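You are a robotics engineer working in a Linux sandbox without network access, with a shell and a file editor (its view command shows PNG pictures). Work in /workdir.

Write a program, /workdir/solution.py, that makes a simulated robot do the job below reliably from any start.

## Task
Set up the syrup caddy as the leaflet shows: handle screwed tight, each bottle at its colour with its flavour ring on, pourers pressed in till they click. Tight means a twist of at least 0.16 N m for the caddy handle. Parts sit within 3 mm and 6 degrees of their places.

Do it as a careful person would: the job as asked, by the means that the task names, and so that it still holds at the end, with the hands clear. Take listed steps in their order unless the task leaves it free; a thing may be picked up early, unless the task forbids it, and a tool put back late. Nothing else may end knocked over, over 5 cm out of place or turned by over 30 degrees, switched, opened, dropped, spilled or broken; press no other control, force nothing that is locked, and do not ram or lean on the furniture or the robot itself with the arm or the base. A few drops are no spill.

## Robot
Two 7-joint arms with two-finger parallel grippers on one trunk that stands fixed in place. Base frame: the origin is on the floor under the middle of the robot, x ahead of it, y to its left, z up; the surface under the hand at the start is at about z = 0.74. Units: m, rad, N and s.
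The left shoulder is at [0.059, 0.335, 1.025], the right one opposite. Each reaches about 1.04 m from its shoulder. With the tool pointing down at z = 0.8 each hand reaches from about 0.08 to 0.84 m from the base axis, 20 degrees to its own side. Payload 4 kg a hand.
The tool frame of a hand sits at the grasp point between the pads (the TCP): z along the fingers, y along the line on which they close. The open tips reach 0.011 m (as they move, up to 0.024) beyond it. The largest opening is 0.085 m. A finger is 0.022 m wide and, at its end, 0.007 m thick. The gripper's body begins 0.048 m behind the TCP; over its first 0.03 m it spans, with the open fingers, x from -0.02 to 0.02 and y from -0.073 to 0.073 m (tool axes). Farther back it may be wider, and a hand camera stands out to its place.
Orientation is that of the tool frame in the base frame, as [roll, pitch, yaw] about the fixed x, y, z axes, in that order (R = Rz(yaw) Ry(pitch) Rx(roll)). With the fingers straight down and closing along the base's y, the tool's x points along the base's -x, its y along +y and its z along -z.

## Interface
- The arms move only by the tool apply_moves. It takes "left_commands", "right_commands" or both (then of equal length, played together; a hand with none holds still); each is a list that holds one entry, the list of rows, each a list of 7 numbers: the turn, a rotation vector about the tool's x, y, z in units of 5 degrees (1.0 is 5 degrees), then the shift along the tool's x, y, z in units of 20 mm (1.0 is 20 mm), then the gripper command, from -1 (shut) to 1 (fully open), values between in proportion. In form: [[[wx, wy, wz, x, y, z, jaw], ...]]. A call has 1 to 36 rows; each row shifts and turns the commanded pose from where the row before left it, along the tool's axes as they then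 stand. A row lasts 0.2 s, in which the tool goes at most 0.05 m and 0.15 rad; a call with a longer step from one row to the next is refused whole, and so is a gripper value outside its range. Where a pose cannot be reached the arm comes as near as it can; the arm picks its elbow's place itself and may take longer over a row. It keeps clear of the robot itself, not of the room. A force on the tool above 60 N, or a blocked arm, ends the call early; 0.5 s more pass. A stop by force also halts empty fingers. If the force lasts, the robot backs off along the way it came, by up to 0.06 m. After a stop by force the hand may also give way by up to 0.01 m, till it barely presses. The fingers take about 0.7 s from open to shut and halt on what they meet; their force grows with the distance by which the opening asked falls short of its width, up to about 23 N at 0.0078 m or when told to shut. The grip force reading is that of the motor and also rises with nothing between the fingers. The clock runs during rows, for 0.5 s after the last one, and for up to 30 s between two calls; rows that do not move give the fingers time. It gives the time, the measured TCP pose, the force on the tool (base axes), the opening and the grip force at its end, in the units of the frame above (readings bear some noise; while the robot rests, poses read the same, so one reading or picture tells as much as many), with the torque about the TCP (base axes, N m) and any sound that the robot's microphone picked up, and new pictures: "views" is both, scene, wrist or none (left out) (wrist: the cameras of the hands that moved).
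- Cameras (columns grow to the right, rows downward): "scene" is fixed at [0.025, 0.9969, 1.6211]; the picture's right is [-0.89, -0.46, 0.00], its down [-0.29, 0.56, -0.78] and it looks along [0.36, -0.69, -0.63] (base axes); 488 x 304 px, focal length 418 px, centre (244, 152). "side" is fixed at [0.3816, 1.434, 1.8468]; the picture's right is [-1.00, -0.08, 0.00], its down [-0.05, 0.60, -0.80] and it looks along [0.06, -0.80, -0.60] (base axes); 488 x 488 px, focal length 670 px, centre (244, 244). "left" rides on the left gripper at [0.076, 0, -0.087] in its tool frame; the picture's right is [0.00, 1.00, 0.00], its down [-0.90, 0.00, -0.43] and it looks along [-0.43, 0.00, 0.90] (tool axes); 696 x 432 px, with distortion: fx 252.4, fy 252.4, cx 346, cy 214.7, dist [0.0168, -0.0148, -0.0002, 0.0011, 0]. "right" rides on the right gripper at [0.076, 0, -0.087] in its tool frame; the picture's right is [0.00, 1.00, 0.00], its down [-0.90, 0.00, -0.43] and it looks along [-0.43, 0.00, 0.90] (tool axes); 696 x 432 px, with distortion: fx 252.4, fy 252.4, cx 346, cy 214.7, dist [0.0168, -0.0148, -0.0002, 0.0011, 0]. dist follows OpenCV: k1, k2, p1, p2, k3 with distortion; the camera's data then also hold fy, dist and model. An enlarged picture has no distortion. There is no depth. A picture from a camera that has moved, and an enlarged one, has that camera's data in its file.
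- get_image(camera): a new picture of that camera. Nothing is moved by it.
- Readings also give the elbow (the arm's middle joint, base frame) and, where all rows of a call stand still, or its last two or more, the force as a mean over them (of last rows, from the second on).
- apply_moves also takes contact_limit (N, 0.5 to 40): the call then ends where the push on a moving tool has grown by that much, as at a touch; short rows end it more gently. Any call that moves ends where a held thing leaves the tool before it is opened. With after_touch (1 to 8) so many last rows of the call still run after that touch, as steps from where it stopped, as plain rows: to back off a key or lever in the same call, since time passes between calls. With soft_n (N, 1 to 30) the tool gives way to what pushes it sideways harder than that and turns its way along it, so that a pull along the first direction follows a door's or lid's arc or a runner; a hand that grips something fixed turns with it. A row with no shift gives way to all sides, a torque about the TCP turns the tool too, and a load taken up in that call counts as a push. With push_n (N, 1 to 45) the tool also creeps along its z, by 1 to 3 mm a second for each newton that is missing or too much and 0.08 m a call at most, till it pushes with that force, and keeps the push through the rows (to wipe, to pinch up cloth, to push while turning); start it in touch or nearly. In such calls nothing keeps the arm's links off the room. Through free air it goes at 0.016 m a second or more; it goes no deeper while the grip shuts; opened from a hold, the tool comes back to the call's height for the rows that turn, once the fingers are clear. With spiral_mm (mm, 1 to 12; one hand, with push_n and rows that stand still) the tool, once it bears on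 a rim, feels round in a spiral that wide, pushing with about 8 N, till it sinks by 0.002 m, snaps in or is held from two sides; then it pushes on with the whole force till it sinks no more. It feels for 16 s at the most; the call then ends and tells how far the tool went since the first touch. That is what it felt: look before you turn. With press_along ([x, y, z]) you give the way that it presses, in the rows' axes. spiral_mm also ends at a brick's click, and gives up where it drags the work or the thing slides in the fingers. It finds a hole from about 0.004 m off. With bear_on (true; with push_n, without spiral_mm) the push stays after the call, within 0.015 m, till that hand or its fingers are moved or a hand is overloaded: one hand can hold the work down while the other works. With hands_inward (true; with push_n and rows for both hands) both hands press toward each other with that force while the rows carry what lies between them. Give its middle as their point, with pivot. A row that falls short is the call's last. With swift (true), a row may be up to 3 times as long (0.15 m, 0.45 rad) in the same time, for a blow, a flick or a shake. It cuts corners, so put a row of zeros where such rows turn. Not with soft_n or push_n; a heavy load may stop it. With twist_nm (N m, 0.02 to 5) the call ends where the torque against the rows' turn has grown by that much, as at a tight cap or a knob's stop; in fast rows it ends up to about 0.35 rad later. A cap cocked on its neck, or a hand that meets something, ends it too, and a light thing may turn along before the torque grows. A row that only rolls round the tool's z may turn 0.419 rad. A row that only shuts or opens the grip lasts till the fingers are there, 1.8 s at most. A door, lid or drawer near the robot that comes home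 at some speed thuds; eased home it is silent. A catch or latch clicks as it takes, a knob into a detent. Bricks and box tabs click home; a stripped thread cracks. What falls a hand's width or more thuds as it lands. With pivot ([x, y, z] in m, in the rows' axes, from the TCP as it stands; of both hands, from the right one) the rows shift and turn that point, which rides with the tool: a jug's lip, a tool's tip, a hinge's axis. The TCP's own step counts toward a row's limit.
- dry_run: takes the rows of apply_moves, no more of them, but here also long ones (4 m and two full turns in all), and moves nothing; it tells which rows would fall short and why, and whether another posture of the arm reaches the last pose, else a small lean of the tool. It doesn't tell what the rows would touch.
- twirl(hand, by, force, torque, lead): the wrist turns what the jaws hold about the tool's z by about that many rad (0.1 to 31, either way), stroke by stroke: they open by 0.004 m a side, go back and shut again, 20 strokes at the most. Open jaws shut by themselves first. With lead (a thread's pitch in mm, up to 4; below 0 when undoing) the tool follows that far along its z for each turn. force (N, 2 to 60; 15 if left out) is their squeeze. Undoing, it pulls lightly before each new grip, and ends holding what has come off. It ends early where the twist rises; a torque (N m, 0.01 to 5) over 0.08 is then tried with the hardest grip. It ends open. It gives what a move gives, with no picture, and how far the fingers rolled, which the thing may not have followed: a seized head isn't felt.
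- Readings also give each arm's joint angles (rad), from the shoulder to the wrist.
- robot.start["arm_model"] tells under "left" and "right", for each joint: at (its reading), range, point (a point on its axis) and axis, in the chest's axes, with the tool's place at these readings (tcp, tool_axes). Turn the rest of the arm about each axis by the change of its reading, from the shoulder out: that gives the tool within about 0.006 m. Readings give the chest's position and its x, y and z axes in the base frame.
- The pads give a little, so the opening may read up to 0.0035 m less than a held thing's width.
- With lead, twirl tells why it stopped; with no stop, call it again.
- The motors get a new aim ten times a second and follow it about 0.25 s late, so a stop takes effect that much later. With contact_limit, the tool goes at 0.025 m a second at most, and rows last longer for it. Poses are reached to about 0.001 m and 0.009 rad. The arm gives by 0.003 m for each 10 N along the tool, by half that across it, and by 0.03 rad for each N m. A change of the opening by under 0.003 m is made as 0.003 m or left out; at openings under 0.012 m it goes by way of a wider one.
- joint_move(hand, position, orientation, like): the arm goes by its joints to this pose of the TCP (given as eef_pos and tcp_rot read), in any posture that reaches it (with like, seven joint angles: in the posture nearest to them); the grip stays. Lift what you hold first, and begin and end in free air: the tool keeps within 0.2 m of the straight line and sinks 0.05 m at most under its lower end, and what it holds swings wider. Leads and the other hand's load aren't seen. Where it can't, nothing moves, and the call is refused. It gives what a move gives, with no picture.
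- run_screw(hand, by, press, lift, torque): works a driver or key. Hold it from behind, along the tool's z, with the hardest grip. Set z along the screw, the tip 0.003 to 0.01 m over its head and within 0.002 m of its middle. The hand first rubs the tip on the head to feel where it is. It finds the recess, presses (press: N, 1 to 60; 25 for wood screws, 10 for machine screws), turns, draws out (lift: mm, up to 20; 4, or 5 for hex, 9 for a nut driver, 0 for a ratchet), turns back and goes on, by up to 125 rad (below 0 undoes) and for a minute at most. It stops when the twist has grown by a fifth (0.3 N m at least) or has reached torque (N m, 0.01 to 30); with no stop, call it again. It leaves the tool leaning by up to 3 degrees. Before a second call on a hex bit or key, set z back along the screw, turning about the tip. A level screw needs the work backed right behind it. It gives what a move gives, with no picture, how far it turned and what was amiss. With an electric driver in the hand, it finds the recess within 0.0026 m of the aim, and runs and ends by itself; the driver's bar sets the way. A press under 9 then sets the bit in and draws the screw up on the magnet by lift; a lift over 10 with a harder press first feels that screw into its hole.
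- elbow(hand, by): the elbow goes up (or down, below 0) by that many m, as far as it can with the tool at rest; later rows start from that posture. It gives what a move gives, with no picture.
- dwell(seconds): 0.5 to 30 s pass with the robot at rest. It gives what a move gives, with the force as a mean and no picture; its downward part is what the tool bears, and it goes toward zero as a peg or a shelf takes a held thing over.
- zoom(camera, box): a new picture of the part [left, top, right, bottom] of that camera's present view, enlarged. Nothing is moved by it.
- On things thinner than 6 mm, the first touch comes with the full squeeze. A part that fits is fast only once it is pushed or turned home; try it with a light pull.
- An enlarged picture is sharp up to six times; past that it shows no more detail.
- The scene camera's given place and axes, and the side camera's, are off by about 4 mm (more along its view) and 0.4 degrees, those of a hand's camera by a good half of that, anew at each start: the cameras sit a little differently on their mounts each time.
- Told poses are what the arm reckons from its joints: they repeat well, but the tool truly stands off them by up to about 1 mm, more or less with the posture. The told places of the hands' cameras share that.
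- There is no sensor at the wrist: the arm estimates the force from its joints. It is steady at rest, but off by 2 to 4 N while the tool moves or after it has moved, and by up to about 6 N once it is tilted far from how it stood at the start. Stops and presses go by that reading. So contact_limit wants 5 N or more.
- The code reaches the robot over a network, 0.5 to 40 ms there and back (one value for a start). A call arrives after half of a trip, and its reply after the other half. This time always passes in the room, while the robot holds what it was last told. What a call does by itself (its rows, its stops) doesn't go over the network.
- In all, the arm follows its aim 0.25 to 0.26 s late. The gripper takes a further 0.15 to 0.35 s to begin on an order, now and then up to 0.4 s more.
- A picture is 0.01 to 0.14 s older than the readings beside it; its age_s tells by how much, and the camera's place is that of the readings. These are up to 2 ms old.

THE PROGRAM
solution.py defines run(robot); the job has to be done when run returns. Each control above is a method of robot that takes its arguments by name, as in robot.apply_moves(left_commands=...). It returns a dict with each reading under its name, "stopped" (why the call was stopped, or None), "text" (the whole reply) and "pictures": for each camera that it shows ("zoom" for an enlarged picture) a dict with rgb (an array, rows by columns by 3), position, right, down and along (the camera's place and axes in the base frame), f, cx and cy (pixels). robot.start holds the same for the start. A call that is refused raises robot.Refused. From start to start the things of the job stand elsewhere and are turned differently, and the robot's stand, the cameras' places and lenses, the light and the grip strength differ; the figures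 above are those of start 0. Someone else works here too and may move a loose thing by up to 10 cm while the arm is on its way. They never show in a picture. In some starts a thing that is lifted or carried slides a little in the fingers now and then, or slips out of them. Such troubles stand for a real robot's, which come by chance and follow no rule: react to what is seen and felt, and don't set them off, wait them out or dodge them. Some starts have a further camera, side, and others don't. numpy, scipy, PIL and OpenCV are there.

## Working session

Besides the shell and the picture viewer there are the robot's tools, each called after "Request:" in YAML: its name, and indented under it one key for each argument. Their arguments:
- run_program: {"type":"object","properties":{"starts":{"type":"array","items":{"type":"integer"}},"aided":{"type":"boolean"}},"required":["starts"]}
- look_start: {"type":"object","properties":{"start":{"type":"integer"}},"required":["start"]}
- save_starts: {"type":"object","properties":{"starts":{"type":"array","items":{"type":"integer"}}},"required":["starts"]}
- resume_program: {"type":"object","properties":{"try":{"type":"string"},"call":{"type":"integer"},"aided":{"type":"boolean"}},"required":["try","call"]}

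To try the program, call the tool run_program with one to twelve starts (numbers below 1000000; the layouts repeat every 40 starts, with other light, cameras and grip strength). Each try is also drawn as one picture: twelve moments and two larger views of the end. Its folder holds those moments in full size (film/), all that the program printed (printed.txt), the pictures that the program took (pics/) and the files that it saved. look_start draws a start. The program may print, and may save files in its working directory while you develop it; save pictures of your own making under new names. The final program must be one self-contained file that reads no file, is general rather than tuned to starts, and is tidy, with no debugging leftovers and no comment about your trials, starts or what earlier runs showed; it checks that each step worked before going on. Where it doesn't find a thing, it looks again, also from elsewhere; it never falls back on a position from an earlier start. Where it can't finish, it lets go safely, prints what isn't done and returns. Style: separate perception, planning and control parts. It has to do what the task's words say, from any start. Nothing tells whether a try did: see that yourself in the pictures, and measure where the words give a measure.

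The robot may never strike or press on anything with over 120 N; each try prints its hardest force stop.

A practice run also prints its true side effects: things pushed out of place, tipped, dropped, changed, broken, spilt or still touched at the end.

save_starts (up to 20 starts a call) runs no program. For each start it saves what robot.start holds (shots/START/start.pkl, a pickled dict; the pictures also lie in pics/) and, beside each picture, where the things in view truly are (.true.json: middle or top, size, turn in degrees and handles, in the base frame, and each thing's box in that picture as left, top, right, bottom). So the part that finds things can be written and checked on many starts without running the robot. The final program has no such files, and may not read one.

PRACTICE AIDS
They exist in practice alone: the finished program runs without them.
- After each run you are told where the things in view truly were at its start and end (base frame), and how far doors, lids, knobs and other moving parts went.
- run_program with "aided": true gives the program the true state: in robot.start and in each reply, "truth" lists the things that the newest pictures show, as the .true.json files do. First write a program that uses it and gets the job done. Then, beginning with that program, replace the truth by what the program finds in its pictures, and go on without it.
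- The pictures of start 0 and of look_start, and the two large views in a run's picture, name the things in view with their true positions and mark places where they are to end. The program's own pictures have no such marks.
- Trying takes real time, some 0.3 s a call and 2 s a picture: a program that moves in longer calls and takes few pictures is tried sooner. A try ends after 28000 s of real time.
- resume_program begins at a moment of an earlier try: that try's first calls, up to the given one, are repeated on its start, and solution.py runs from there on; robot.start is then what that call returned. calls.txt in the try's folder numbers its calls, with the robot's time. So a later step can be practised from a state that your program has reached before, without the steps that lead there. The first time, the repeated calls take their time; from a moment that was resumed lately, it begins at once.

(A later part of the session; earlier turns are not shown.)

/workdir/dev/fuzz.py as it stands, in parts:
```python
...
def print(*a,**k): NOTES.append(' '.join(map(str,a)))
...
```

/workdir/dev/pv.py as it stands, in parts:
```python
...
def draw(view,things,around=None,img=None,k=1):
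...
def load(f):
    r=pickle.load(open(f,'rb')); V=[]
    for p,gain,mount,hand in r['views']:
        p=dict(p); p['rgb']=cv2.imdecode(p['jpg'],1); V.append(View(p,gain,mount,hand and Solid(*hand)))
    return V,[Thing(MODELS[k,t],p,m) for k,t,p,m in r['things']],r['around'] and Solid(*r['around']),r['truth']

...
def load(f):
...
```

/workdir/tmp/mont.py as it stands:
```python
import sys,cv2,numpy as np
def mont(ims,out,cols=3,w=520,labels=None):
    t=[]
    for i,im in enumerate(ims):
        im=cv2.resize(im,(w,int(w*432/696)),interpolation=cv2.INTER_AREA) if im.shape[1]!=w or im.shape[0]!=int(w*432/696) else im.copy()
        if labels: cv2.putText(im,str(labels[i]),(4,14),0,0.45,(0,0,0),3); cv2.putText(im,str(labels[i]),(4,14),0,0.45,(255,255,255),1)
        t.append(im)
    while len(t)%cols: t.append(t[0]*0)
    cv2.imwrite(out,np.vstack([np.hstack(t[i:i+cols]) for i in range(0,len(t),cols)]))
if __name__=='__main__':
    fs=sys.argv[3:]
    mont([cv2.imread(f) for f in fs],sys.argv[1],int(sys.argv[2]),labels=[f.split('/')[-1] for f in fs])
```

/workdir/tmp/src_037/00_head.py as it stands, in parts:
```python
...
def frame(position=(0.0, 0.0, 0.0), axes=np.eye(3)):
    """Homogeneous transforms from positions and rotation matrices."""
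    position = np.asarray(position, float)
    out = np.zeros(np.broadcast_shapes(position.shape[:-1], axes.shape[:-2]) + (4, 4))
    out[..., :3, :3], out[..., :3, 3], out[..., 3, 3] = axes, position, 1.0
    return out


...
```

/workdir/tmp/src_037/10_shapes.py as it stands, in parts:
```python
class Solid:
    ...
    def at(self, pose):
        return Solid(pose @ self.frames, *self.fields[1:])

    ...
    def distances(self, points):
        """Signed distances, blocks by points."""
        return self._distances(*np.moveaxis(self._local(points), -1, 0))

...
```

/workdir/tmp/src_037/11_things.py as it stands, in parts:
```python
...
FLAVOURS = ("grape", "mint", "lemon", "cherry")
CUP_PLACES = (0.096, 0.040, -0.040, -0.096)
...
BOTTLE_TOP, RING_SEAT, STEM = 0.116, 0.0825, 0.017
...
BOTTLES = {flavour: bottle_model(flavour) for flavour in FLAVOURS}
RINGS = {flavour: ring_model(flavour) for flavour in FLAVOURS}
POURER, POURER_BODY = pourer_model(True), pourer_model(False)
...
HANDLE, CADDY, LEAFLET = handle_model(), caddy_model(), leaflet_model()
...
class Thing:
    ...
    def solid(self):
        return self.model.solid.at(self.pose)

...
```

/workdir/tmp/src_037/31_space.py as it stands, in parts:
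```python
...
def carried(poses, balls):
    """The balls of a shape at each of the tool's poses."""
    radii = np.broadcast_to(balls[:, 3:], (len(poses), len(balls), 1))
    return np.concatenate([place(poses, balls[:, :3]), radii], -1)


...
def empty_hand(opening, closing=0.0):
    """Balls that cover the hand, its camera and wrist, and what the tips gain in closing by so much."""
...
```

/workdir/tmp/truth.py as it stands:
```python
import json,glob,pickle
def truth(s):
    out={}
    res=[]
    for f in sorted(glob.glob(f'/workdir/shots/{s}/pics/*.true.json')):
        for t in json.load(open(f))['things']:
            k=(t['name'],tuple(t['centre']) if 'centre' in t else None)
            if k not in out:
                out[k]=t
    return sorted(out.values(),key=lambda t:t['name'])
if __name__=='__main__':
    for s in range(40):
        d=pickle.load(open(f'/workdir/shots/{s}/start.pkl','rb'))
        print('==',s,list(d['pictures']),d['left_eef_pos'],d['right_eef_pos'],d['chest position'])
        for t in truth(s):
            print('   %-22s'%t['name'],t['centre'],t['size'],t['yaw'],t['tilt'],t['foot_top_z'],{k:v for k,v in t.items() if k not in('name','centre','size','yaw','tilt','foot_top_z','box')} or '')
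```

```bash
cd /workdir && sed -n '108,117p' src/32_plan.py; sed -n '345,412p' runs/037_start256/log.txt | cut -c1-190; echo; sed -n '34,70p' runs/037_start230/log.txt | cut -c1-190
```

```text
    """Chooses hands, grasps, postures and viewpoints for the scene as it is known."""

    def __init__(self, arms, scene):
        self.arms, self.scene, self.homes = arms, scene, {}
        self.variety, self.random = 0.0, np.random.default_rng(0)
        for side, arm in arms.items():
            pose = frame((0.37, 1.15 * arm.shoulder[1], 1.05), DOWN)
            self.homes[side] = np.r_[arm.solve(pose[None], np.zeros(1), np.zeros(1, bool))[0][0, :6], 1.5]
        self.parked = {side: arm.solid(self.homes[side]) for side, arm in arms.items()}

1040.0 #419   > put 
1040.0 #419    = placing right h0.022 at [0.585 0.128 0.897] lean 45 cam+0.7 out [0.008 0.008 0.056] 
1040.0 #419    = route 2 legs 
1048.3 #422    = fit_held pourer/bla m0.89 [0.5967 0.1486 0.9538] t0 h-60 ERR[ 0.7  0.6 -1.2] t0 y-60 d[-0.1  2.6 -0.9] 0.4deg 
1048.3 #423    = followed caddy/lab m0.72 [0.5837 0.1021 0.7638] t0 h2 ERR[2.7 2.1 1.8] t0 y0 d[5. 1. 0.] 
1048.3 #423    = _sight_past_load caddy shown 33 
1048.3 #424    = followed ring/min m0.88 [0.5888 0.1411 0.8517] t0 h0 ERR[1.8 0.1 0.7] t1 y-22 d[ 3.3 -0.2  0. ] 
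1048.3 #424    = _sight_past_load mint ring shown 60 
1051.1 #425    . apply r {'contact_limit': 9} [0.5852 0.1301 0.9269] F [0.3, 0.1, -0.6] Tz 0.28 w 0.0293 42.9 
1051.1 #426    = fit_held pourer/bla m0.89 [0.5882 0.1419 0.9288] t0 h-60 ERR[ 1.2  0.9 -0.2] t0 y-60 d[ 0.9  0.3 -0.9] 0.2deg 
1051.1 #427    = followed caddy/lab m0.76 [0.5819 0.1019 0.7638] t0 h1 ERR[0.9 1.9 1.8] t0 y0 d[ 0.7 -0.6  0.1] 
1053.1 #428    . apply r {'contact_limit': 7} [0.586  0.1307 0.9173] F [1.2, 0.5, -0.2] Tz 0.25 w 0.0293 42.3 
1053.8 #429    . apply r {'contact_limit': 7} [0.5859 0.1305 0.9184] F [0.2, 1.2, 0.6] Tz 0.1 w 0.0293 43.3 
1056.4 #430    . apply r {'contact_limit': 7} [0.5874 0.1304 0.9086] F [2.6, 2.2, -0.1] Tz 0.29 w 0.0293 42.8 stopped in row 10 (right hand): touch
1057.9 #431    . apply r {'contact_limit': 7} [0.5874 0.1303 0.9086] F [2.7, 2.6, 0.0] Tz 0.19 w 0.0293 42.7 stopped in row 5 (right hand): touch
1057.9 #431    = _lower 13.6 mm 
1070.7 #432    . apply r {'push_n': 9, 'spiral_mm': 4} [0.5907 0.1349 0.9047] F [3.7, 3.1, 1.0] Tz 0.23 w 0.0293 43.0 the right tool went since the first touch: [0.0031, 0.0046, -0.0039] | s
1072.2 #433    . apply r {'contact_limit': 7} [0.5907 0.135  0.904 ] F [2.9, 2.3, 0.3] Tz 0.08 w 0.0293 42.9 stopped in row 5 (right hand): touch
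1072.2 #433    = _lower 9.0 mm 
1079.5 #434    . apply r {'contact_limit': 26} [0.5908 0.135  0.9037] F [1.6, 2.1, 0.8] Tz 0.18 w 0.0293 42.3 stopped in row 33 (right hand): touch
1081.3 #437    = fit_held pourer/bla m0.90 [0.5943 0.146  0.9283] t1 h-64 ERR[ 1.3 -0.   1.3] t1 y-64 d[ 0.8  0.1 -1.1] 0.3deg 
1081.3 #438    = followed caddy/lab m0.67 [0.5816 0.1015 0.7639] t0 h1 ERR[1.6 1.5 1.9] t0 y0 d[-0.3 -0.4  0.1] 
1083.6 #439    . apply r {'contact_limit': 7} [0.5855 0.1299 0.917 ] F [-0.7, 0.7, -1.0] Tz 0.2 w 0.0293 42.5 
1084.3 #440    . apply r {'contact_limit': 7} [0.5838 0.1308 0.917 ] F [0.5, 1.3, -0.1] Tz 0.43 w 0.0293 43.0 
1085.0 #441    . apply r {'contact_limit': 7} [0.5857 0.1301 0.9171] F [0.5, 1.7, -1.1] Tz 0.15 w 0.0293 43.0 
1085.8 #442    . apply r {'contact_limit': 7} [0.584  0.1306 0.9168] F [0.2, 0.1, -1.3] Tz 0.22 w 0.0293 42.5 
1087.3 #443    . apply r {'contact_limit': 7} [0.585 0.131 0.914] F [2.5, 2.2, 1.4] Tz 0.22 w 0.0293 43.1 stopped in row 5 (right hand): touch
1088.9 #444    . apply r {'contact_limit': 7} [0.5852 0.1311 0.9137] F [2.5, 1.8, 1.2] Tz 0.12 w 0.0293 42.5 stopped in row 5 (right hand): touch
1088.9 #444    = _lower 19.9 mm 
1098.6 #445    . apply r {'push_n': 9, 'spiral_mm': 4} [0.5852 0.1391 0.9112] F [1.6, -1.2, 8.7] Tz 0.2 w 0.0293 42.9 the right tool went since the first touch: [0.0, 0.008, -0.0025]
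1100.4 #446    . apply r {'contact_limit': 7} [0.5863 0.1391 0.9111] F [1.3, -1.3, 1.0] Tz 0.11 w 0.0293 42.8 stopped in row 6 (right hand): touch
1100.4 #446    = _lower 17.3 mm 
1101.3 #448    = fit_held pourer/bla m0.91 [0.59   0.1499 0.9272] t1 h-65 ERR[ 1.  -0.1  1.2] t1 y-64 d[ 0.4  0.1 -0.4] 0.2deg 
1101.3 #449    = followed caddy/lab m0.74 [0.5814 0.1017 0.764 ] t0 h1 ERR[1.4 1.7 2. ] t0 y0 d[-0.3  0.2  0.1] 
1103.4 #450    . apply r {'contact_limit': 7} [0.5843 0.131  0.9169] F [0.2, -0.8, -1.0] Tz 0.26 w 0.0293 42.9 
1104.2 #451    . apply r {'contact_limit': 7} [0.5845 0.131  0.9165] F [0.3, -1.0, -0.4] Tz 0.29 w 0.0293 42.7 
1106.0 #452    . apply r {'contact_limit': 7} [0.5856 0.131  0.913 ] F [3.6, 1.0, 0.1] Tz 0.18 w 0.0293 42.5 stopped in row 6 (right hand): touch
1107.6 #453    . apply r {'contact_limit': 7} [0.5868 0.1306 0.9116] F [3.4, 1.4, 0.3] Tz 0.29 w 0.0293 42.4 stopped in row 5 (right hand): touch
1109.2 #454    . apply r {'contact_limit': 7} [0.5872 0.13   0.9109] F [4.2, 2.0, 0.6] Tz 0.08 w 0.0293 42.9 stopped in row 5 (right hand): touch
1109.2 #454    = _lower 17.6 mm 
1125.4 #455    . apply r {'push_n': 9, 'spiral_mm': 4} [0.5911 0.1328 0.9042] F [0.8, 1.1, 0.3] Tz 0.03 w 0.0293 42.8 the right tool went since the first touch: [0.0038, 0.0027, -0.0064] | s
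1126.8 #456    . apply r {'contact_limit': 7} [0.5912 0.1328 0.9042] F [-0.2, 0.9, 0.7] Tz 0.07 w 0.0293 42.7 stopped in row 5 (right hand): touch
1126.8 #456    = _lower 10.9 mm 
1128.0 #457    !! TROUBLE in put the pourer 2 would not go in
1128.0 #457  > make_safe 
1128.0 #457   > set_down 
1130.3 #458   . apply r {'contact_limit': 9} [0.5909 0.1331 0.9643] F [0.5, 1.8, -1.7] Tz 0.05 w 0.0293 43.5 
1130.3 #458   > set_down 
1130.3 #458    = placing NONE 
1130.3 #458    = placing NONE 
1130.3 #458    = placing NONE 
1130.3 #458    = placing right h0.022 at [0.428 0.133 0.772] lean 44 cam+0.7 out [0.    0.    0.022] 
1130.3 #458    > put 
1130.3 #458     = placing right h0.022 at [0.428 0.131 0.772] lean 44 cam+0.7 out [0.    0.    0.022] 
1130.3 #458     = route 2 legs 
1136.4 #461     = fit_held pourer/bla m0.91 [0.4419 0.1318 0.7976] t0 h-130 ERR[ 0.9 -1.2  0.6] t0 y230 d[0.9 0.1 1.4] 0.2deg 
1137.7 #462     . apply r {'contact_limit': 9} [0.4258 0.1304 0.7867] F [0.3, 1.5, -1.4] Tz 0.04 w 0.0293 43.1 
1137.7 #463     = fit_held pourer/bla m0.90 [0.4392 0.1316 0.7899] t0 h-130 ERR[ 1.2 -1.4  0.9] t0 y230 d[-0.2  0.1  0.1] 0.1deg 
1139.1 #464     . apply r {'contact_limit': 7} [0.4271 0.131  0.779 ] F [0.3, 1.1, -0.8] Tz 0.2 w 0.0293 42.8 
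1139.8 #465     . apply r {'contact_limit': 7} [0.4264 0.1303 0.7787] F [0.5, 1.2, -0.6] Tz 0.17 w 0.0293 42.2 
1141.7 #466     . apply r {'contact_limit': 7} [0.4263 0.1309 0.7738] F [0.7, 2.2, -0.2] Tz 0.07 w 0.0293 42.7 stopped in row 6 (right hand): touch
1141.7 #466     = _lower 1.0 mm 
1145.2 #469  > _advance =================== pourer mint
1145.2 #469   = route 2 legs 
1156.2 #474   = _close_look pourer 2 pourer/bla m0.94 [0.4387 0.1335 0.7759] t0 h-131 ERR[-0.3  0.5 -0.1] t0 y230 
1156.2 #474   = transfer left h0.022 at [0.442 0.133 0.783] lean 10 cam+0.2 out [0.    0.    0.076] -> caddy [0.588 0.142 0.861] 
1156.2 #474   > pick pourer 2
1166.3 #478    = followed pourer/bla m0.95 [0.439  0.1332 0.7759] t0 h-130 ERR[ 0.   0.2 -0.1] t0 y230 d[ 0.4 -0.3  0. ] 

    pourer 2 pourer/bla m0.78 [ 0.6438 -0.3493  0.7758] t1 h-8 ERR[-1.2 -0.3 -0.2] t0 y-89
    pourer 3 pourer/bla m0.74 [ 0.639  -0.0547  0.7488] t116 h88 ERR[-2.  -1.7 -1.2] t114 y80
    pourer 4 pourer/bla m0.96 [ 0.7614 -0.2548  0.7765] t0 h-78 ERR[-0.6  0.2  0.5] t0 y-78 (56.1s)
  91.2 #26   > _move_off =================== off pourer 3
 117.4 #30    = _close_look pourer 3 pourer/bla m0.82 [ 0.6402 -0.0536  0.7502] t115 h85 ERR[-0.8 -0.6  0.2] t114 y80 (1.2s)
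 117.4 #30    = transfer right h0.004 at [ 0.637 -0.084  0.787] lean 5 cam+0.1 out [0.    0.    0.035] -> TABLE [ 0.432 -0.011  0.755] (2.8s)
 117.4 #30    > pick pourer 3
 125.0 #33     = followed pourer/bla m0.80 [ 0.6402 -0.055   0.7501] t115 h85 ERR[-0.8 -2.   0.1] t114 y80 d[ 0.  -1.5 -0.1] 
 128.0 #35     . apply r {'contact_limit': 7} [ 0.6377 -0.0866  0.7862] F [1.1, 0.3, 0.8] Tz 0.13 w 0.0272 0.1 
 128.7 #36     . apply r {'contact_limit': 7} [ 0.638  -0.0857  0.7879] F [1.2, 0.5, 0.4] Tz 0.03 w 0.0272 0.1 
 131.3 #39     = fit_held pourer/bla m0.68 [ 0.6384 -0.0686  0.7628] t140 h85 ERR[ -2.6 -15.6 -21.2] t114 y81 d[-4.6 -0.7  9.3] 24.9deg 
 131.3 #39    > put 
 131.3 #39     = placing NONE 
 131.3 #39     !! TROUBLE in put no way was found to put the pourer 3 in its place
 131.3 #39   > make_safe 
 131.3 #39    > set_down 
 134.1 #40    . apply r {'contact_limit': 9} [ 0.6368 -0.0857  0.8624] F [0.2, 1.5, 0.7] Tz -0.2 w 0.0124 23.7 
 134.1 #40    > set_down 
 134.1 #40     = placing NONE 
 134.1 #40     = placing right h0.004 at [ 0.453 -0.101  0.78 ] lean 55 cam+0.8 out [0.    0.    0.022] 
 134.1 #40     > put 
 134.1 #40      = placing right h0.004 at [ 0.453 -0.101  0.78 ] lean 55 cam+0.8 out [0.    0.    0.022] 
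 134.1 #40      = route 2 legs 
 141.4 #43      = fit_held pourer/bla m0.66 [ 0.3952 -0.1004  0.7801] t86 h180 ERR[ -7.8  -0.4 -21.9] t64 y182 d[1.6 0.2 0.3] 3.5deg 
 142.6 #44      . apply r {'contact_limit': 9} [ 0.4528 -0.1019  0.7935] F [0.9, 0.9, 1.1] Tz 0.41 w 0.0124 24.0 
 142.6 #45      = fit_held pourer/bla m0.65 [ 0.3961 -0.1012  0.7684] t90 h180 ERR[ -5.9  -0.2 -21.6] t68 y182 d[ 0.2  0.4 -0.2] 0.7deg 
 143.9 #46      . apply r {'contact_limit': 7} [ 0.4526 -0.1003  0.7856] F [0.7, 0.4, 1.7] Tz 0.5 w 0.0124 24.2 
 144.6 #47      . apply r {'contact_limit': 7} [ 0.4527 -0.1015  0.787 ] F [0.9, 0.5, 2.0] Tz 0.33 w 0.0124 23.7 
 145.3 #48      . apply r {'contact_limit': 7} [ 0.4526 -0.1012  0.7854] F [0.3, 0.7, 2.1] Tz 0.43 w 0.0124 24.3 
 148.1 #49      . apply r {'contact_limit': 7} [ 0.4526 -0.1012  0.7643] F [1.0, 1.4, 1.6] Tz 0.62 w 0.0124 23.3 
 148.1 #49      = _lower -15.4 mm 
 150.5 #51   > _move_off =================== off pourer 3
 161.5 #55    = _close_look pourer 3 pourer/bla m0.90 [ 0.3955 -0.0908  0.7554] t89 h168 ERR[-0.5 -0.8  0.4] t90 y169 (1.3s)
 161.5 #55   > _advance =================== handle None
 181.6 #60    = _close_look handle handle/bro m0.80 [0.6002 0.3312 0.8312] t0 h0 ERR[ 0.2 -0.8  0.2] t0 y-7 (2.1s)
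 181.6 #60    = transfer left h0.143 at [0.6   0.331 0.906] lean 0 cam-0.0 out [0.   0.   0.05] -> caddy [0.586 0.049 0.76 ] 
 181.6 #60    > pick handle
```

```bash
cd /workdir && cat src/31_space.py | sed -n 1,140p; sed -n 120,150p src/11_things.py
```

```text
FREE_AIR = 0.02
STRETCH = (0.30, 0.728)


def balls_at(points, radius=0.0):
    points = np.asarray(points, float)
    return np.concatenate([points, np.full(points.shape[:-1] + (1,), radius)], -1)


def carried(poses, balls):
    """The balls of a shape at each of the tool's poses."""
    radii = np.broadcast_to(balls[:, 3:], (len(poses), len(balls), 1))
    return np.concatenate([place(poses, balls[:, :3]), radii], -1)


@functools.lru_cache
def empty_hand(opening, closing=0.0):
    """Balls that cover the hand, its camera and wrist, and what the tips gain in closing by so much."""
    gripper = Solid.union(gripper_blocks(opening))
    pads = gripper.at(frame((tip_depth(opening - closing) - tip_depth(opening)) * Z))
    bulk = Solid.union([cone(-0.14, -0.078, 0.0425, "hand"),
                        box((-0.058, -0.03), (-0.02, 0.02), (-0.117, -0.08), "hand"),
                        box((0.03, 0.1), (-0.022, 0.022), (-0.12, -0.08), "hand"),
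                        box((0.03, 0.088), (-0.045, 0.045), (-0.175, -0.142), "hand")])
    return np.r_[balls_at(gripper.only(gripper.paints == "black").surface(0.008)),
                 balls_at(pads.only(pads.styles == "full").surface(0.012)),
                 balls_at(gripper.only(gripper.paints == "hand").surface(0.016), 0.001),
                 balls_at(bulk.surface(0.022), 0.005),
                 balls_at(np.arange(-0.14, -0.33, -0.03)[:, None] * Z, 0.054)]


def laden_hand(width, model, in_hand):
    return np.r_[empty_hand(width), balls_at(place(in_hand, model.hull))]


class Space:
    """Where one arm may go among obstacles, each given with the gap that it likes to be kept."""

    def __init__(self, arm, obstacles):
        self.arm = arm
        self.solids, self.comfort = [o[0] for o in obstacles], np.array([o[1] for o in obstacles])

    def gaps(self, balls, cap=FREE_AIR + 0.005):
        return np.stack([solid.least_gaps(balls, cap) for solid in self.solids], -1)

    def crowding(self, gaps):
        """A cost for passing near things, endless for touching them."""
        return np.where(gaps.min(-1) < 0.0004, np.inf, 2 * (ramp(gaps / self.comfort, 1, 0) ** 2).sum(-1))

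    def within_reach(self, poses):
        wrists = poses[:, :3, 3] - self.arm.lengths[2] * poses[:, :3, 2]
        spans = np.linalg.norm(wrists - self.arm.shoulder, axis=1)
        return (spans > STRETCH[0]) & (spans < STRETCH[1])

    def strain(self, joints, miss):
        """A cost for postures near joint limits, singular ones, obstacles and the robot's own middle."""
        links = self.arm.links(joints)
        room, gaps = self.arm.room(joints), self.gaps(links, 0.04).min(1)
        wrist_out = np.linalg.norm(links[:, -1, :2], axis=1)
        cost = (ramp(room, 0.5, 0.1) ** 2 + ramp(np.abs(joints[:, 5]), 0.5, 0.15) ** 2 + ramp(gaps, 0.04, 0.01) ** 2
                + 0.5 * ramp(np.abs(joints[:, 4]), 1.3, 2.6) + 2 * ramp(wrist_out, 0.15, 0.0))
        return np.where((miss < 0.001) & (room > 0.1) & (gaps > 0.01), cost, np.inf)

    def postures(self, poses, near):
        """For each pose, the easiest posture and its cost."""
        swivels = np.tile(rad([0, -15, 15, -30, 30, -50, 50]), 2)
        every, flipped = np.tile(swivels, len(poses)), np.tile(np.arange(14) > 6, len(poses))
        joints, miss = self.arm.solve(np.repeat(poses, 14, 0), every, flipped)
        cost = (self.strain(joints, miss) + 0.8 * every**2 + 0.12 * np.abs(joints - near).max(1)).reshape(-1, 14)
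        return joints.reshape(-1, 14, 7)[np.arange(len(poses)), cost.argmin(1)], cost.min(1)

    def appraise(self, poses, rise, shape, near):
        """Costs of working at the poses, and the postures at the given rise above them."""
        costs, joints = np.full(len(poses), np.inf), np.zeros((len(poses), 7))
        above = shifted(poses, rise * Z)
        left = np.flatnonzero(self.within_reach(poses) & self.within_reach(above))
        if len(left):
            gaps = [self.gaps(carried(shifted(poses[left], h * Z), shape), self.comfort.max())
                    for h in np.linspace(0, rise, 3 if rise else 1)]
            costs[left] = self.crowding(np.min(gaps, 0))
            left = np.flatnonzero(np.isfinite(costs))
        if len(left):
            joints[left], strain = self.postures(above[left], near)
            lower = self.strain(*self.arm.follow(joints[left], poses[left]))
            costs[left] += np.maximum(strain, lower)
        return costs, joints

    def corridor(self, pose, joints, shape):
        """The best straight way from a pose into free air: its end's pose and posture, or None."""
        start = self.gaps(carried(pose[None], shape))[0]
        if start.min() >= FREE_AIR:
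            return pose, joints
        ways = np.array([Z] + [about(Z, bearing) @ about(Y, slope) @ Z for slope in rad([25, 50, 80, 115])
                               for bearing in rad(np.arange(0, 360, 45))])
        costs, best = 0.3 * (1 - ways[:, 2]), (np.inf, None)
        for length in (0.008, 0.016, 0.028, 0.04, 0.055, 0.07, 0.09, 0.11, 0.13, 0.15, 0.18):
            left = np.flatnonzero(costs + 3 * length < best[0])
            if not len(left):
                break
            poses = shifted(pose, length * ways[left])
            gaps = self.gaps(carried(poses, shape))
            costs[left] += 0.5 * self.crowding(np.where(gaps >= start - 0.0002, np.maximum(gaps, 0.001), gaps))
            ends, miss = self.arm.follow(np.tile(joints, (len(left), 1)), poses, 5)
            costs[left[(miss > 0.001) | (self.arm.room(ends) < min(0.06, self.arm.room(joints)))]] = np.inf
            totals = np.where((gaps.min(1) >= FREE_AIR) & self.within_reach(poses), costs[left] + 3 * length, np.inf)
            if totals.min() < best[0]:
                best = totals.min(), (poses[totals.argmin()], ends[totals.argmin()])
        return best[1]

    def _passable(self, start, end, shape, upright, margin, extra):
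        steps = np.linspace(0, 1, 3 + int(np.abs(end - start).max() / 0.04))[:, None]
        joints = start + steps * (end - start)
        tools = self.arm.forward(joints)[0]
        path = tools[:, :3, 3]
        stray = np.linalg.norm(path - path[0] - steps * (path[-1] - path[0]), axis=1).max()
        if stray > 0.16 or path[:, 2].min() < min(path[0, 2], path[-1, 2]) - 0.04:
            return False
        if upright is not None:
            tilts = tilt_of(tools @ upright)
            if tilts.max() > max(tilts[0], tilts[-1]) + rad(25):
                return False
        away = np.minimum(*(np.linalg.norm(path - path[i], axis=1) for i in (0, -1)))
        needed = margin + extra * ramp(away, 0.02, 0.1)
        links = self.gaps(self.arm.links(joints), 0.04).min(1)
        return (links.min() > min(0.005, links[0] - 0.001) and links[-1] > 0.005
                and (self.gaps(carried(tools, shape), 0.04).min(1) > needed).all())

    def _detours(self, joints):
        """Postures near one, with the tool higher up or nearer to the shoulder."""
        tool = self.arm.forward(joints[None])[0][0]
        inward = unit((self.arm.shoulder - tool[:3, 3]) * (1, 1, 0))
        moves = np.array([up * Z + back * way for up, back, way in (
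            (0.04, 0.0, X), (0.09, 0.0, X), (0.05, 0.04, inward), (0.12, 0.08, inward), (0.2, 0.1, inward),
            (0.02, 0.1, -X), (0.06, 0.2, -X), (0.02, 0.18, inward), (0.15, 0.2, inward))])
        moved, miss = self.arm.follow(np.tile(joints, (len(moves), 1)), shifted(tool, moves), 6)
        return list(moved[miss < 0.002])

    def route(self, start, goal, shape, home, upright=None):

def tip_depth(opening):
    """How far the finger tips reach beyond the TCP."""
    return np.sqrt(0.05715**2 - (opening / 2 - 0.0053) ** 2) - 0.03238


def gripper_blocks(opening):
    """Pads, finger backs, links and palm, in the tool frame."""
    half, tip = opening / 2, tip_depth(opening)
    blocks = [box((-0.02, 0.02), (-0.04, 0.04), (-0.08, -0.05), "hand", "none")]
    for side in (-1, 1):
        blocks += [box((-0.011, 0.011), side * np.array([half, half + 0.007]), (tip - 0.0375, tip), "black"),
                   box((-0.008, 0.008), side * np.array([half + 0.007, half + 0.0135]),
                       (tip - 0.04, tip - 0.005), "black", "none"),
                   box((-0.0195, 0.0195), side * np.array([half, half + 0.032]),
                       (tip - 0.056, tip - 0.038), "black", "none"),
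                   box((-0.0195, 0.0195), side * np.array([half, 0.06 + 0.3 * half]),
                       (-0.11, tip - 0.056), "hand", "none")]
    return blocks
```

```bash
cd /workdir && export OMP_NUM_THREADS=1 OPENBLAS_NUM_THREADS=1 && cat > tmp/t88.py <<'EOF'
exec(open('/workdir/dev/pv.py').read())
V,T,A,tr=load('/workdir/runs/037_start256/fits/437_held.pkl')
tool=T[2].pose; print(tool)
print([(t['name'],t['centre'],t['yaw']) for t in tr])
obs={'handle':HANDLE.solid.at(frame((0.587,0.100,0.76)))}
for n,y in zip(FLAVOURS,CUP_PLACES):
    obs[n+' ring']=RINGS[n].solid.at(frame((0.587,0.1+y,0.76+RING_SEAT))); obs[n+' bottle']=BOTTLES[n].solid.at(frame((0.587,0.1+y,0.76)))
obs['lemon pourer']=POURER.solid.at(frame((0.587,0.06,0.859)))
sh=empty_hand(0.0293)
for p in ([0.585,0.131,0.9137],[0.5874,0.1304,0.9086],[0.5908,0.135,0.9037],[0.5852,0.1391,0.9112],[0.585,0.130,0.895]):
    P=frame(p,tool[:3,:3]); b=carried(P[None],sh)[0]
    out=[]
    for n,s in obs.items():
        d=s.distances(b[:,:3]).min(0)-b[:,3]
        if d.min()<0.02: out.append((n,round(d.min()*1e3,1),(sh[d.argmin(),:3]*1e3).round()))
    print(p,out)
cv2.imwrite('/workdir/tmp/v.png',np.hstack([draw(load(f'/workdir/runs/037_start256/fits/{n}.pkl')[0][0],[]) for n in ('437_held','438_followed')]))
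EOF
python3 tmp/t88.py
```

```text
[[ 0.092   0.9905  0.1026  0.5905]
 [ 0.7162 -0.1374  0.6842  0.1347]
 [ 0.6918  0.0105 -0.722   0.9253]
 [ 0.      0.      0.      1.    ]]
[('grape syrup bottle', [0.587, 0.196, 0.818], 105.0), ('grape flavour ring', [0.587, 0.196, 0.85], -95.0), ('mint syrup bottle', [0.586, 0.14, 0.818], -122.0), ('mint flavour ring', [0.586, 0.14, 0.85], -110.0), ('lemon syrup bottle', [0.587, 0.06, 0.818], -152.0), ('lemon flavour ring', [0.587, 0.06, 0.85], -82.0), ('cherry syrup bottle', [0.587, 0.004, 0.818], 161.0), ('cherry flavour ring', [0.587, 0.004, 0.85], 78.0), ('caddy handle', [0.587, 0.1, 0.84], -134.0), ('pourer', [0.699, -0.106, 0.776], -5.0), ('pourer', [0.783, -0.237, 0.75], -126.0), ('pourer', [0.782, -0.173, 0.776], -108.0), ('pourer', [0.593, 0.146, 0.927], -154.0), ('syrup caddy', [0.58, 0.1, 0.762], -90.0), ('bottle board', [0.636, 0.36, 0.752], -84.0), ('syrup caddy leaflet', [0.913, 0.103, 0.873], -89.0)]
[0.585, 0.131, 0.9137] [('handle', np.float64(-3.0), array([-20.,  15., -23.])), ('mint bottle', np.float64(13.1), array([-11., -15.,  24.])), ('lemon pourer', np.float64(10.9), array([-41.,  10., -78.]))]
[0.5874, 0.1304, 0.9086] [('handle', np.float64(-2.9), array([-20.,  15., -14.])), ('mint bottle', np.float64(7.6), array([-11., -15.,  24.])), ('lemon pourer', np.float64(9.5), array([-41.,  10., -78.]))]
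[0.5908, 0.135, 0.9037] [('handle', np.float64(-1.5), array([-20.,  15., -32.])), ('mint bottle', np.float64(2.6), array([-11., -15.,  24.])), ('lemon pourer', np.float64(4.1), array([-41., -10., -78.]))]
[0.5852, 0.1391, 0.9112] [('handle', np.float64(-1.5), array([-20.,  15., -23.])), ('mint bottle', np.float64(11.1), array([-11.,  15.,  24.])), ('lemon pourer', np.float64(4.4), array([-41.,  10., -78.]))]
[0.585, 0.13, 0.895] [('handle', np.float64(-6.3), array([-20.,  15., -23.])), ('mint ring', np.float64(12.4), array([-11., -15.,  24.])), ('mint bottle', np.float64(2.1), array([-11.,  15.,  24.])), ('lemon pourer', np.float64(0.4), array([-30.,   0., -80.]))]
```

View /workdir/tmp/v.png

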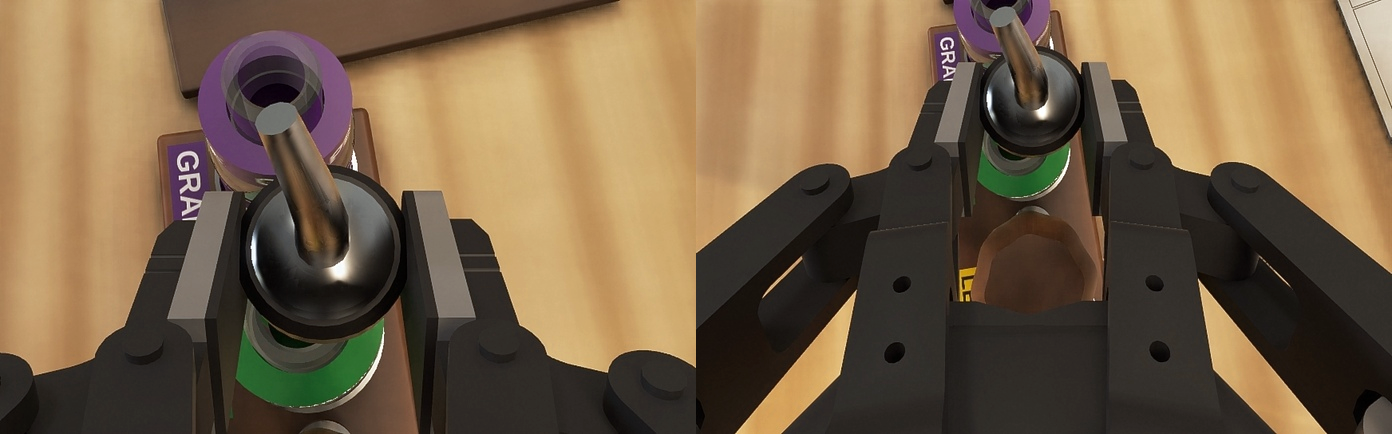

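```bash
cd /workdir && export OMP_NUM_THREADS=1 OPENBLAS_NUM_THREADS=1 && cat src/32_plan.py | sed -n 1,235p; grep -n "def least_gaps" -A22 src/10_shapes.py
```

```text
SPINS = rad(np.arange(0, 360, 10))
JAW_PLAY = 0.012
HOVER = 0.014
SHOVE, SHOVE_RISE = 0.05, 0.03
STANDING, LYING = (0, 20), (20, 180)
CAMERA = np.array([0.076, 0.0, -0.087])


@dataclass(frozen=True)
class Grip:
    """A way to hold a part: where on its axis, how far the finger tips pass that point, at what leans.

    It suits parts that are tilted within a range.  A grip with a cost holds less firmly and is
    only taken for want of a better one.
    """

    height: float
    width: float
    bite: float
    leans: tuple
    tilts: tuple = (0, 180)
    give: float = 0.0035
    cost: float = 0.0
    for_mounting: bool = True

    def grasps(self, spins, lean=0.0, share=1.0):
        """Tool poses in the part's frame."""
        axes = about(Z, spins) @ about(Y, rad(lean)) @ DOWN
        return frame(self.height * Z, axes) @ frame((share * self.bite - tip_depth(self.width)) * Z)

    def fits(self, opening):
        """Whether shut fingers are as far apart as this hold would have them."""
        return -self.give - 0.002 < opening - self.width < 0.003

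    @property
    def open_shape(self):
        return empty_hand(self.width + JAW_PLAY, JAW_PLAY)


GRIPS = {"handle": [Grip(0.143, 0.031, 0.012, (0, 10, 20, 45, 60, 75, 90, 105)),
                    Grip(0.09, 0.01, 0.005, (75, 90, 105), for_mounting=False)],
         "bottle": [Grip(0.104, 0.0246, 0.011, (0, 10, 20, 30, 40), STANDING),
                    Grip(0.056, 0.044, 0.010, (45, 60, 75, 90, 105, 120), for_mounting=False),
                    Grip(0.104, 0.0246, 0.011, (30, 40, 60, 75), LYING, cost=8.0, for_mounting=False)],
         "ring": [Grip(0.009, 0.041, 0.006, (0, 10, 20, 30, 45, 60, 75, 90)),
                  Grip(0.006, 0.041, 0.006, (135, 150, 160), LYING, for_mounting=False)],
         "pourer": [Grip(0.022, COLLAR, 0.003, (0, 10, 20, 30), give=COLLAR_GIVE),
                    Grip(0.022, COLLAR, 0.007, (45, 60, 75, 90, 105, 120, 135), LYING, give=COLLAR_GIVE),
                    Grip(0.004, 0.0154, 0.005, (75, 90, 105, 120, 135), LYING, cost=2.0, for_mounting=False),
                    Grip(0.046, 0.0075, 0.004, (45, 60, 75, 90, 105), LYING, cost=4.0, for_mounting=False)]}


@dataclass
class Visit:
    """The way in to a working pose: from free air to a point above it, then straight down."""

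    side: str
    grip: Grip
    pose: np.ndarray
    rise: float
    outer: np.ndarray
    joints: np.ndarray


def awkwardness(poses):
    """A cost for a tool that leans, or whose fingers do not close level."""
    lean, skew = np.pi - tilt_of(poses), np.abs(np.pi / 2 - np.arccos(np.clip(poses[:, 2, 1], -1, 1)))
    return np.where((lean < rad(100)) & (skew < rad(35)), 0.9 * lean + 0.5 * lean**2 + 2 * skew, np.inf)


class Choices:
    """The tool poses at which one arm could take or leave a part, with their costs."""

    def __init__(self, planner, side, name, thing, grip, grasps, rise, near, laden_first):
        self.side, self.grip, self.rise, self.poses = side, grip, rise, thing.pose @ grasps
        self.empty = planner.space(side, name, extra=[(thing.solid, 0.004)]), grip.open_shape
        self.laden = planner.space(side, name), laden_hand(grip.width, thing.model, inverse(grasps[0]))
        self.passes = [self.laden, self.empty] if laden_first else [self.empty, self.laden]
        self.costs, self.joints, self.found = awkwardness(self.poses), np.zeros((len(grasps), 7)), {}
        left = np.isfinite(self.costs)
        costs, self.joints[left] = self.empty[0].appraise(self.poses[left], rise, grip.open_shape, near)
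        self.costs[left] += costs + planner.whim(len(costs))
        left = np.isfinite(self.costs)
        eyes = place(shifted(self.poses[left], rise * Z), CAMERA)
        sights = balls_at(np.linspace(eyes, thing.middle + laden_first * rise * Z, 12, axis=1))
        self.costs[left] += 0.8 * (self.laden[0].gaps(sights).min(1) < 0.003)

    def visit(self, index):
        """The way in to one of the poses, if there is a way in and a way out."""
        if index not in self.found:
            inner = shifted(self.poses[index], self.rise * Z)
            ways = [space.corridor(inner, self.joints[index], shape) for space, shape in self.passes]
            self.found[index] = all(ways) and Visit(self.side, self.grip, self.poses[index], self.rise, *ways[0])
        if not self.found[index]:
            self.costs[index] = np.inf
        return self.found[index]

    def best(self):
        while np.isfinite(self.costs.min()):
            if self.visit(self.costs.argmin()):
                return self.visit(self.costs.argmin())
        return None


class Planner:
    """Chooses hands, grasps, postures and viewpoints for the scene as it is known."""

    def __init__(self, arms, scene):
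        self.arms, self.scene, self.homes = arms, scene, {}
        self.variety, self.random = 0.0, np.random.default_rng(0)
        for side, arm in arms.items():
            pose = frame((0.37, 1.15 * arm.shoulder[1], 1.05), DOWN)
            self.homes[side] = np.r_[arm.solve(pose[None], np.zeros(1), np.zeros(1, bool))[0][0, :6], 1.5]
        self.parked = {side: arm.solid(self.homes[side]) for side, arm in arms.items()}

    def whim(self, count):
        """Extra costs that make a renewed try differ from the one that failed."""
        return self.variety * self.random.random(count)

    def space(self, side, *without, extra=(), other=None):
        other = other or next(solid for key, solid in self.parked.items() if key != side)
        suspect = [(self.scene.suspect.solid, 0.01)] if self.scene.suspect else []
        return Space(self.arms[side], self.scene.obstacles(*without) + [(other, 0.02), *suspect, *extra])

    def viewpoint(self, point, distance, bearing, tilt, hands, ignore=None, apart_from=()):
        """The side, tool pose and posture for a clear look at a point from about the given way.

        The hands come as side: (joints, opening, cost of using it).
        """
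        grid = np.meshgrid(np.arange(-105, 106, 15), [12, 25, 38, 52], [-60, -30, 0, 30, 60])
        bearings, tilts, rolls = (rad(values.ravel()) for values in grid)
        axes = about(Z, bearings) @ about(Y, -tilts) @ about(Z, rolls) @ about(Y, rad(12)) @ DOWN
        sights = axes @ about(Y, rad(-12))[:, 2]
        poses = frame(point - distance * sights - axes @ CAMERA, axes)
        wanted = about(Z, bearing) @ about(Y, -tilt) @ -Z
        costs = 2 * np.arccos(np.clip(sights @ wanted, -1, 1)) + 0.3 * np.abs(rolls)
        for eye in apart_from:
            costs += 2 * ramp(sights @ unit(point - eye), np.cos(rad(40)), 1.0)
        if ignore:
            around = self.scene.around(ignore)
            for target in point + 0.012 * np.array([X, -X, Y, -Y, Z]):
                costs += 0.5 * (around.first_hits(target, -sights)[0] < distance)
        best = (np.inf, None)
        for side, (joints, opening, extra) in sorted(hands.items(), key=lambda item: item[1][2]):
            space = self.space(side)
            left = np.flatnonzero((costs + extra < best[0]) & space.within_reach(poses))
            left = left[np.argsort(costs[left])][:48]
            if len(left):
                postures, strain = space.postures(poses[left], joints)
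                clear = space.gaps(carried(poses[left], empty_hand(opening)), 0.04).min(1) > 0.035
                totals = np.where(clear, costs[left] + strain + extra + self.whim(len(left)), np.inf)
                if totals.min() < best[0]:
                    best = totals.min(), (side, poses[left[totals.argmin()]], postures[totals.argmin()])
        return best[1]

    def _styles(self, thing, sockets):
        """Each way to hold a part for each socket, with the least that it can cost."""
        spins = SPINS + heading_of(thing.pose[2, :2])
        tilt = np.degrees(tilt_of(thing.pose))
        grips = [grip for grip in GRIPS[thing.model.kind] if grip.tilts[0] <= tilt <= grip.tilts[1]]
        for grip, socket, share in itertools.product(grips, sockets, (1.0, 0.6, 0.25)):
            for lean in {sign * lean for lean in grip.leans for sign in (-1, 1)}:
                grasps = grip.grasps(spins, lean, share)
                own = grip.cost + 1.2 * (1 - share) + self.whim(1)[0]
                least = own + awkwardness(thing.pose @ grasps).min() + awkwardness(socket.pose @ grasps).min()
                if np.isfinite(least) and (grip.for_mounting or not socket.depth):
                    yield least, own, grip, grasps, socket

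    def pick_rise(self, thing, grip):
        top = place(thing.pose, thing.model.hull)[:, 2].max()
        return max(0.035, top - place(thing.pose, grip.height * Z)[2] + 0.025)

    def transfer(self, name, sockets):
        """The best visit for picking a part up so that it can go to one of the sockets, and that socket."""
        thing, best, picks = self.scene.things[name], (np.inf, None), {}
        for least, own, grip, grasps, socket in sorted(self._styles(thing, sockets), key=lambda style: style[0]):
            if least + 0.5 > best[0]:
                break
            for side, home in self.homes.items():
                key, rise = (side, grasps.tobytes()), self.pick_rise(thing, grip)
                if key not in picks:
                    picks[key] = Choices(self, side, name, thing, grip, grasps, rise, home, False)
                pick = picks[key]
                if own + pick.costs.min() + awkwardness(socket.pose @ grasps).min() >= best[0]:
                    continue
                put = Choices(self, side, name, Thing(thing.model, socket.pose), grip, grasps,
                              socket.depth + HOVER, home, True)
                extra = own + 0.12 * np.abs(pick.joints[:, None] - put.joints).max(-1)
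                extra += socket.keyed * 1.5 * (1 - np.eye(len(SPINS)))
                while (table := extra + pick.costs[:, None] + put.costs).min() < best[0]:
                    i, k = np.unravel_index(table.argmin(), table.shape)
                    if pick.visit(i) and put.visit(k):
                        best = table[i, k], (pick.visit(i), socket)
        return best[1]

    def placing(self, side, load, socket, near):
        """The best visit for putting a held part into a socket."""
        grasps = frame(axes=about(Z, SPINS)) @ inverse(load.in_hand)
        put = Choices(self, side, load.name, Thing(load.model, socket.pose), load.grip, grasps,
                      socket.depth + HOVER, near, True)
        put.costs[1:] += 1.5 * socket.keyed
        return put.best()

    def free_spots(self, name, near, lying):
        """A few sockets on the bare table in front, where a part can wait for a better grasp."""
        model, caddy = PARTS[name], self.scene.things["caddy"].pose[:3, 3]
        points = lattice((0.12, 0.42), 0.03) + (0.47, caddy[1], TABLE_Z + 0.01)
        things = Solid.union([thing.solid for other, thing in self.scene.things.items() if other != name])
        room = things.distances(points).min(0) - model.radius * lying
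        points = points[(room > 0.045) & (points[:, 0] > self.scene.origin[0] - 0.25)]
        costs = (np.abs(points[:, 1] - (near[1] + caddy[1]) / 2) + np.abs(points[:, 0] - 0.47)
                 - 2 * np.minimum(things.distances(points).min(0), 0.1) + 0.1 * self.whim(len(points)))
        spots, headings = [], (90, -90) if lying and model.kind == "ring" else (0,)
        while len(spots) < 3 and np.isfinite(costs.min(initial=np.inf)):
            spots.append(points[costs.argmin()])
            costs[np.linalg.norm(points - spots[-1], axis=1) < 0.1] = np.inf
        return [Socket(model.resting(spot, about(Z, rad(heading)) @ about(Y, -np.pi / 2 * lying), TABLE_Z))
                for spot in spots for heading in headings]

    def _open_ways(self, name):
        """The level ways in which a part is free to slide, those that lead farthest from other things first."""
        thing = self.scene.things[name]
        others = Solid.union([other.solid for key, other in self.scene.things.items() if key != name])
        hull = place(thing.pose, thing.model.hull)
        steps, least = np.linspace(0, SHOVE, 6), min(others.distances(hull).min(), 0.0) - 0.002
        ways = [way for way in about(Z, SPINS) @ X
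                if all(others.distances(hull + step * way).min() > least for step in steps)]
        return sorted(ways, key=lambda way: 0.02 * self.whim(1)[0] - others.distances(
            thing.middle + SHOVE * np.outer((1, 2, 3), way)).min(0).sum())

    def shoving(self, name):
        """The best visit for pushing a hemmed-in part toward the open with shut fingers, and that push."""
        thing, shape = self.scene.things[name], empty_hand(0.0)
46:    def least_gaps(self, balls, cap):
47-        """For sets of balls (sets, balls, x y z radius): how near each set comes, up to a cap."""
48-        half = np.where(self.cones[:, None], self.sizes[:, :2].max(1, keepdims=True), self.sizes[:, :2])
49-        extents = (np.abs(self.frames[:, :3, :3]) @ np.c_[half, self.sizes[:, 2]][..., None])[..., 0]
50-        low, high = (self.centres - extents).min(0), (self.centres + extents).max(0)
51-        near = True
52-        for axis in range(3):
53-            near = near & (np.abs(balls[..., axis] - (low + high)[axis] / 2) - balls[..., 3]
54-                           < (high - low)[axis] / 2 + cap)
55-        gaps = np.full(balls.shape[:2], cap)
56-        if near.any():
57-            gaps[near] = self.distances(balls[near][:, :3]).min(0) - balls[near][:, 3]
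58-        return np.minimum(gaps.min(1), cap)
59-
60-    def first_hits(self, eye, rays):
61-        """For unit rays from an eye: how far they get, and the paint that they meet."""
62-        if not len(self.sizes):
63-            return np.full(len(rays), np.inf), np.full(len(rays), "")
64-        ox, oy, oz = np.moveaxis(self._local(eye[None]), -1, 0)
65-        dx, dy, dz = np.moveaxis(rays @ self.frames[:, :3, :3] + 1e-12, -1, 0)
66-        a, b, half, bore = self.sizes.T[:, :, None]
67-        slope, reach = (b - a) / (2 * half), []
68-        for radius, growth, origin, step, size in (((a + b) / 2 + slope * oz, slope * dz, ox, dx, a),
```

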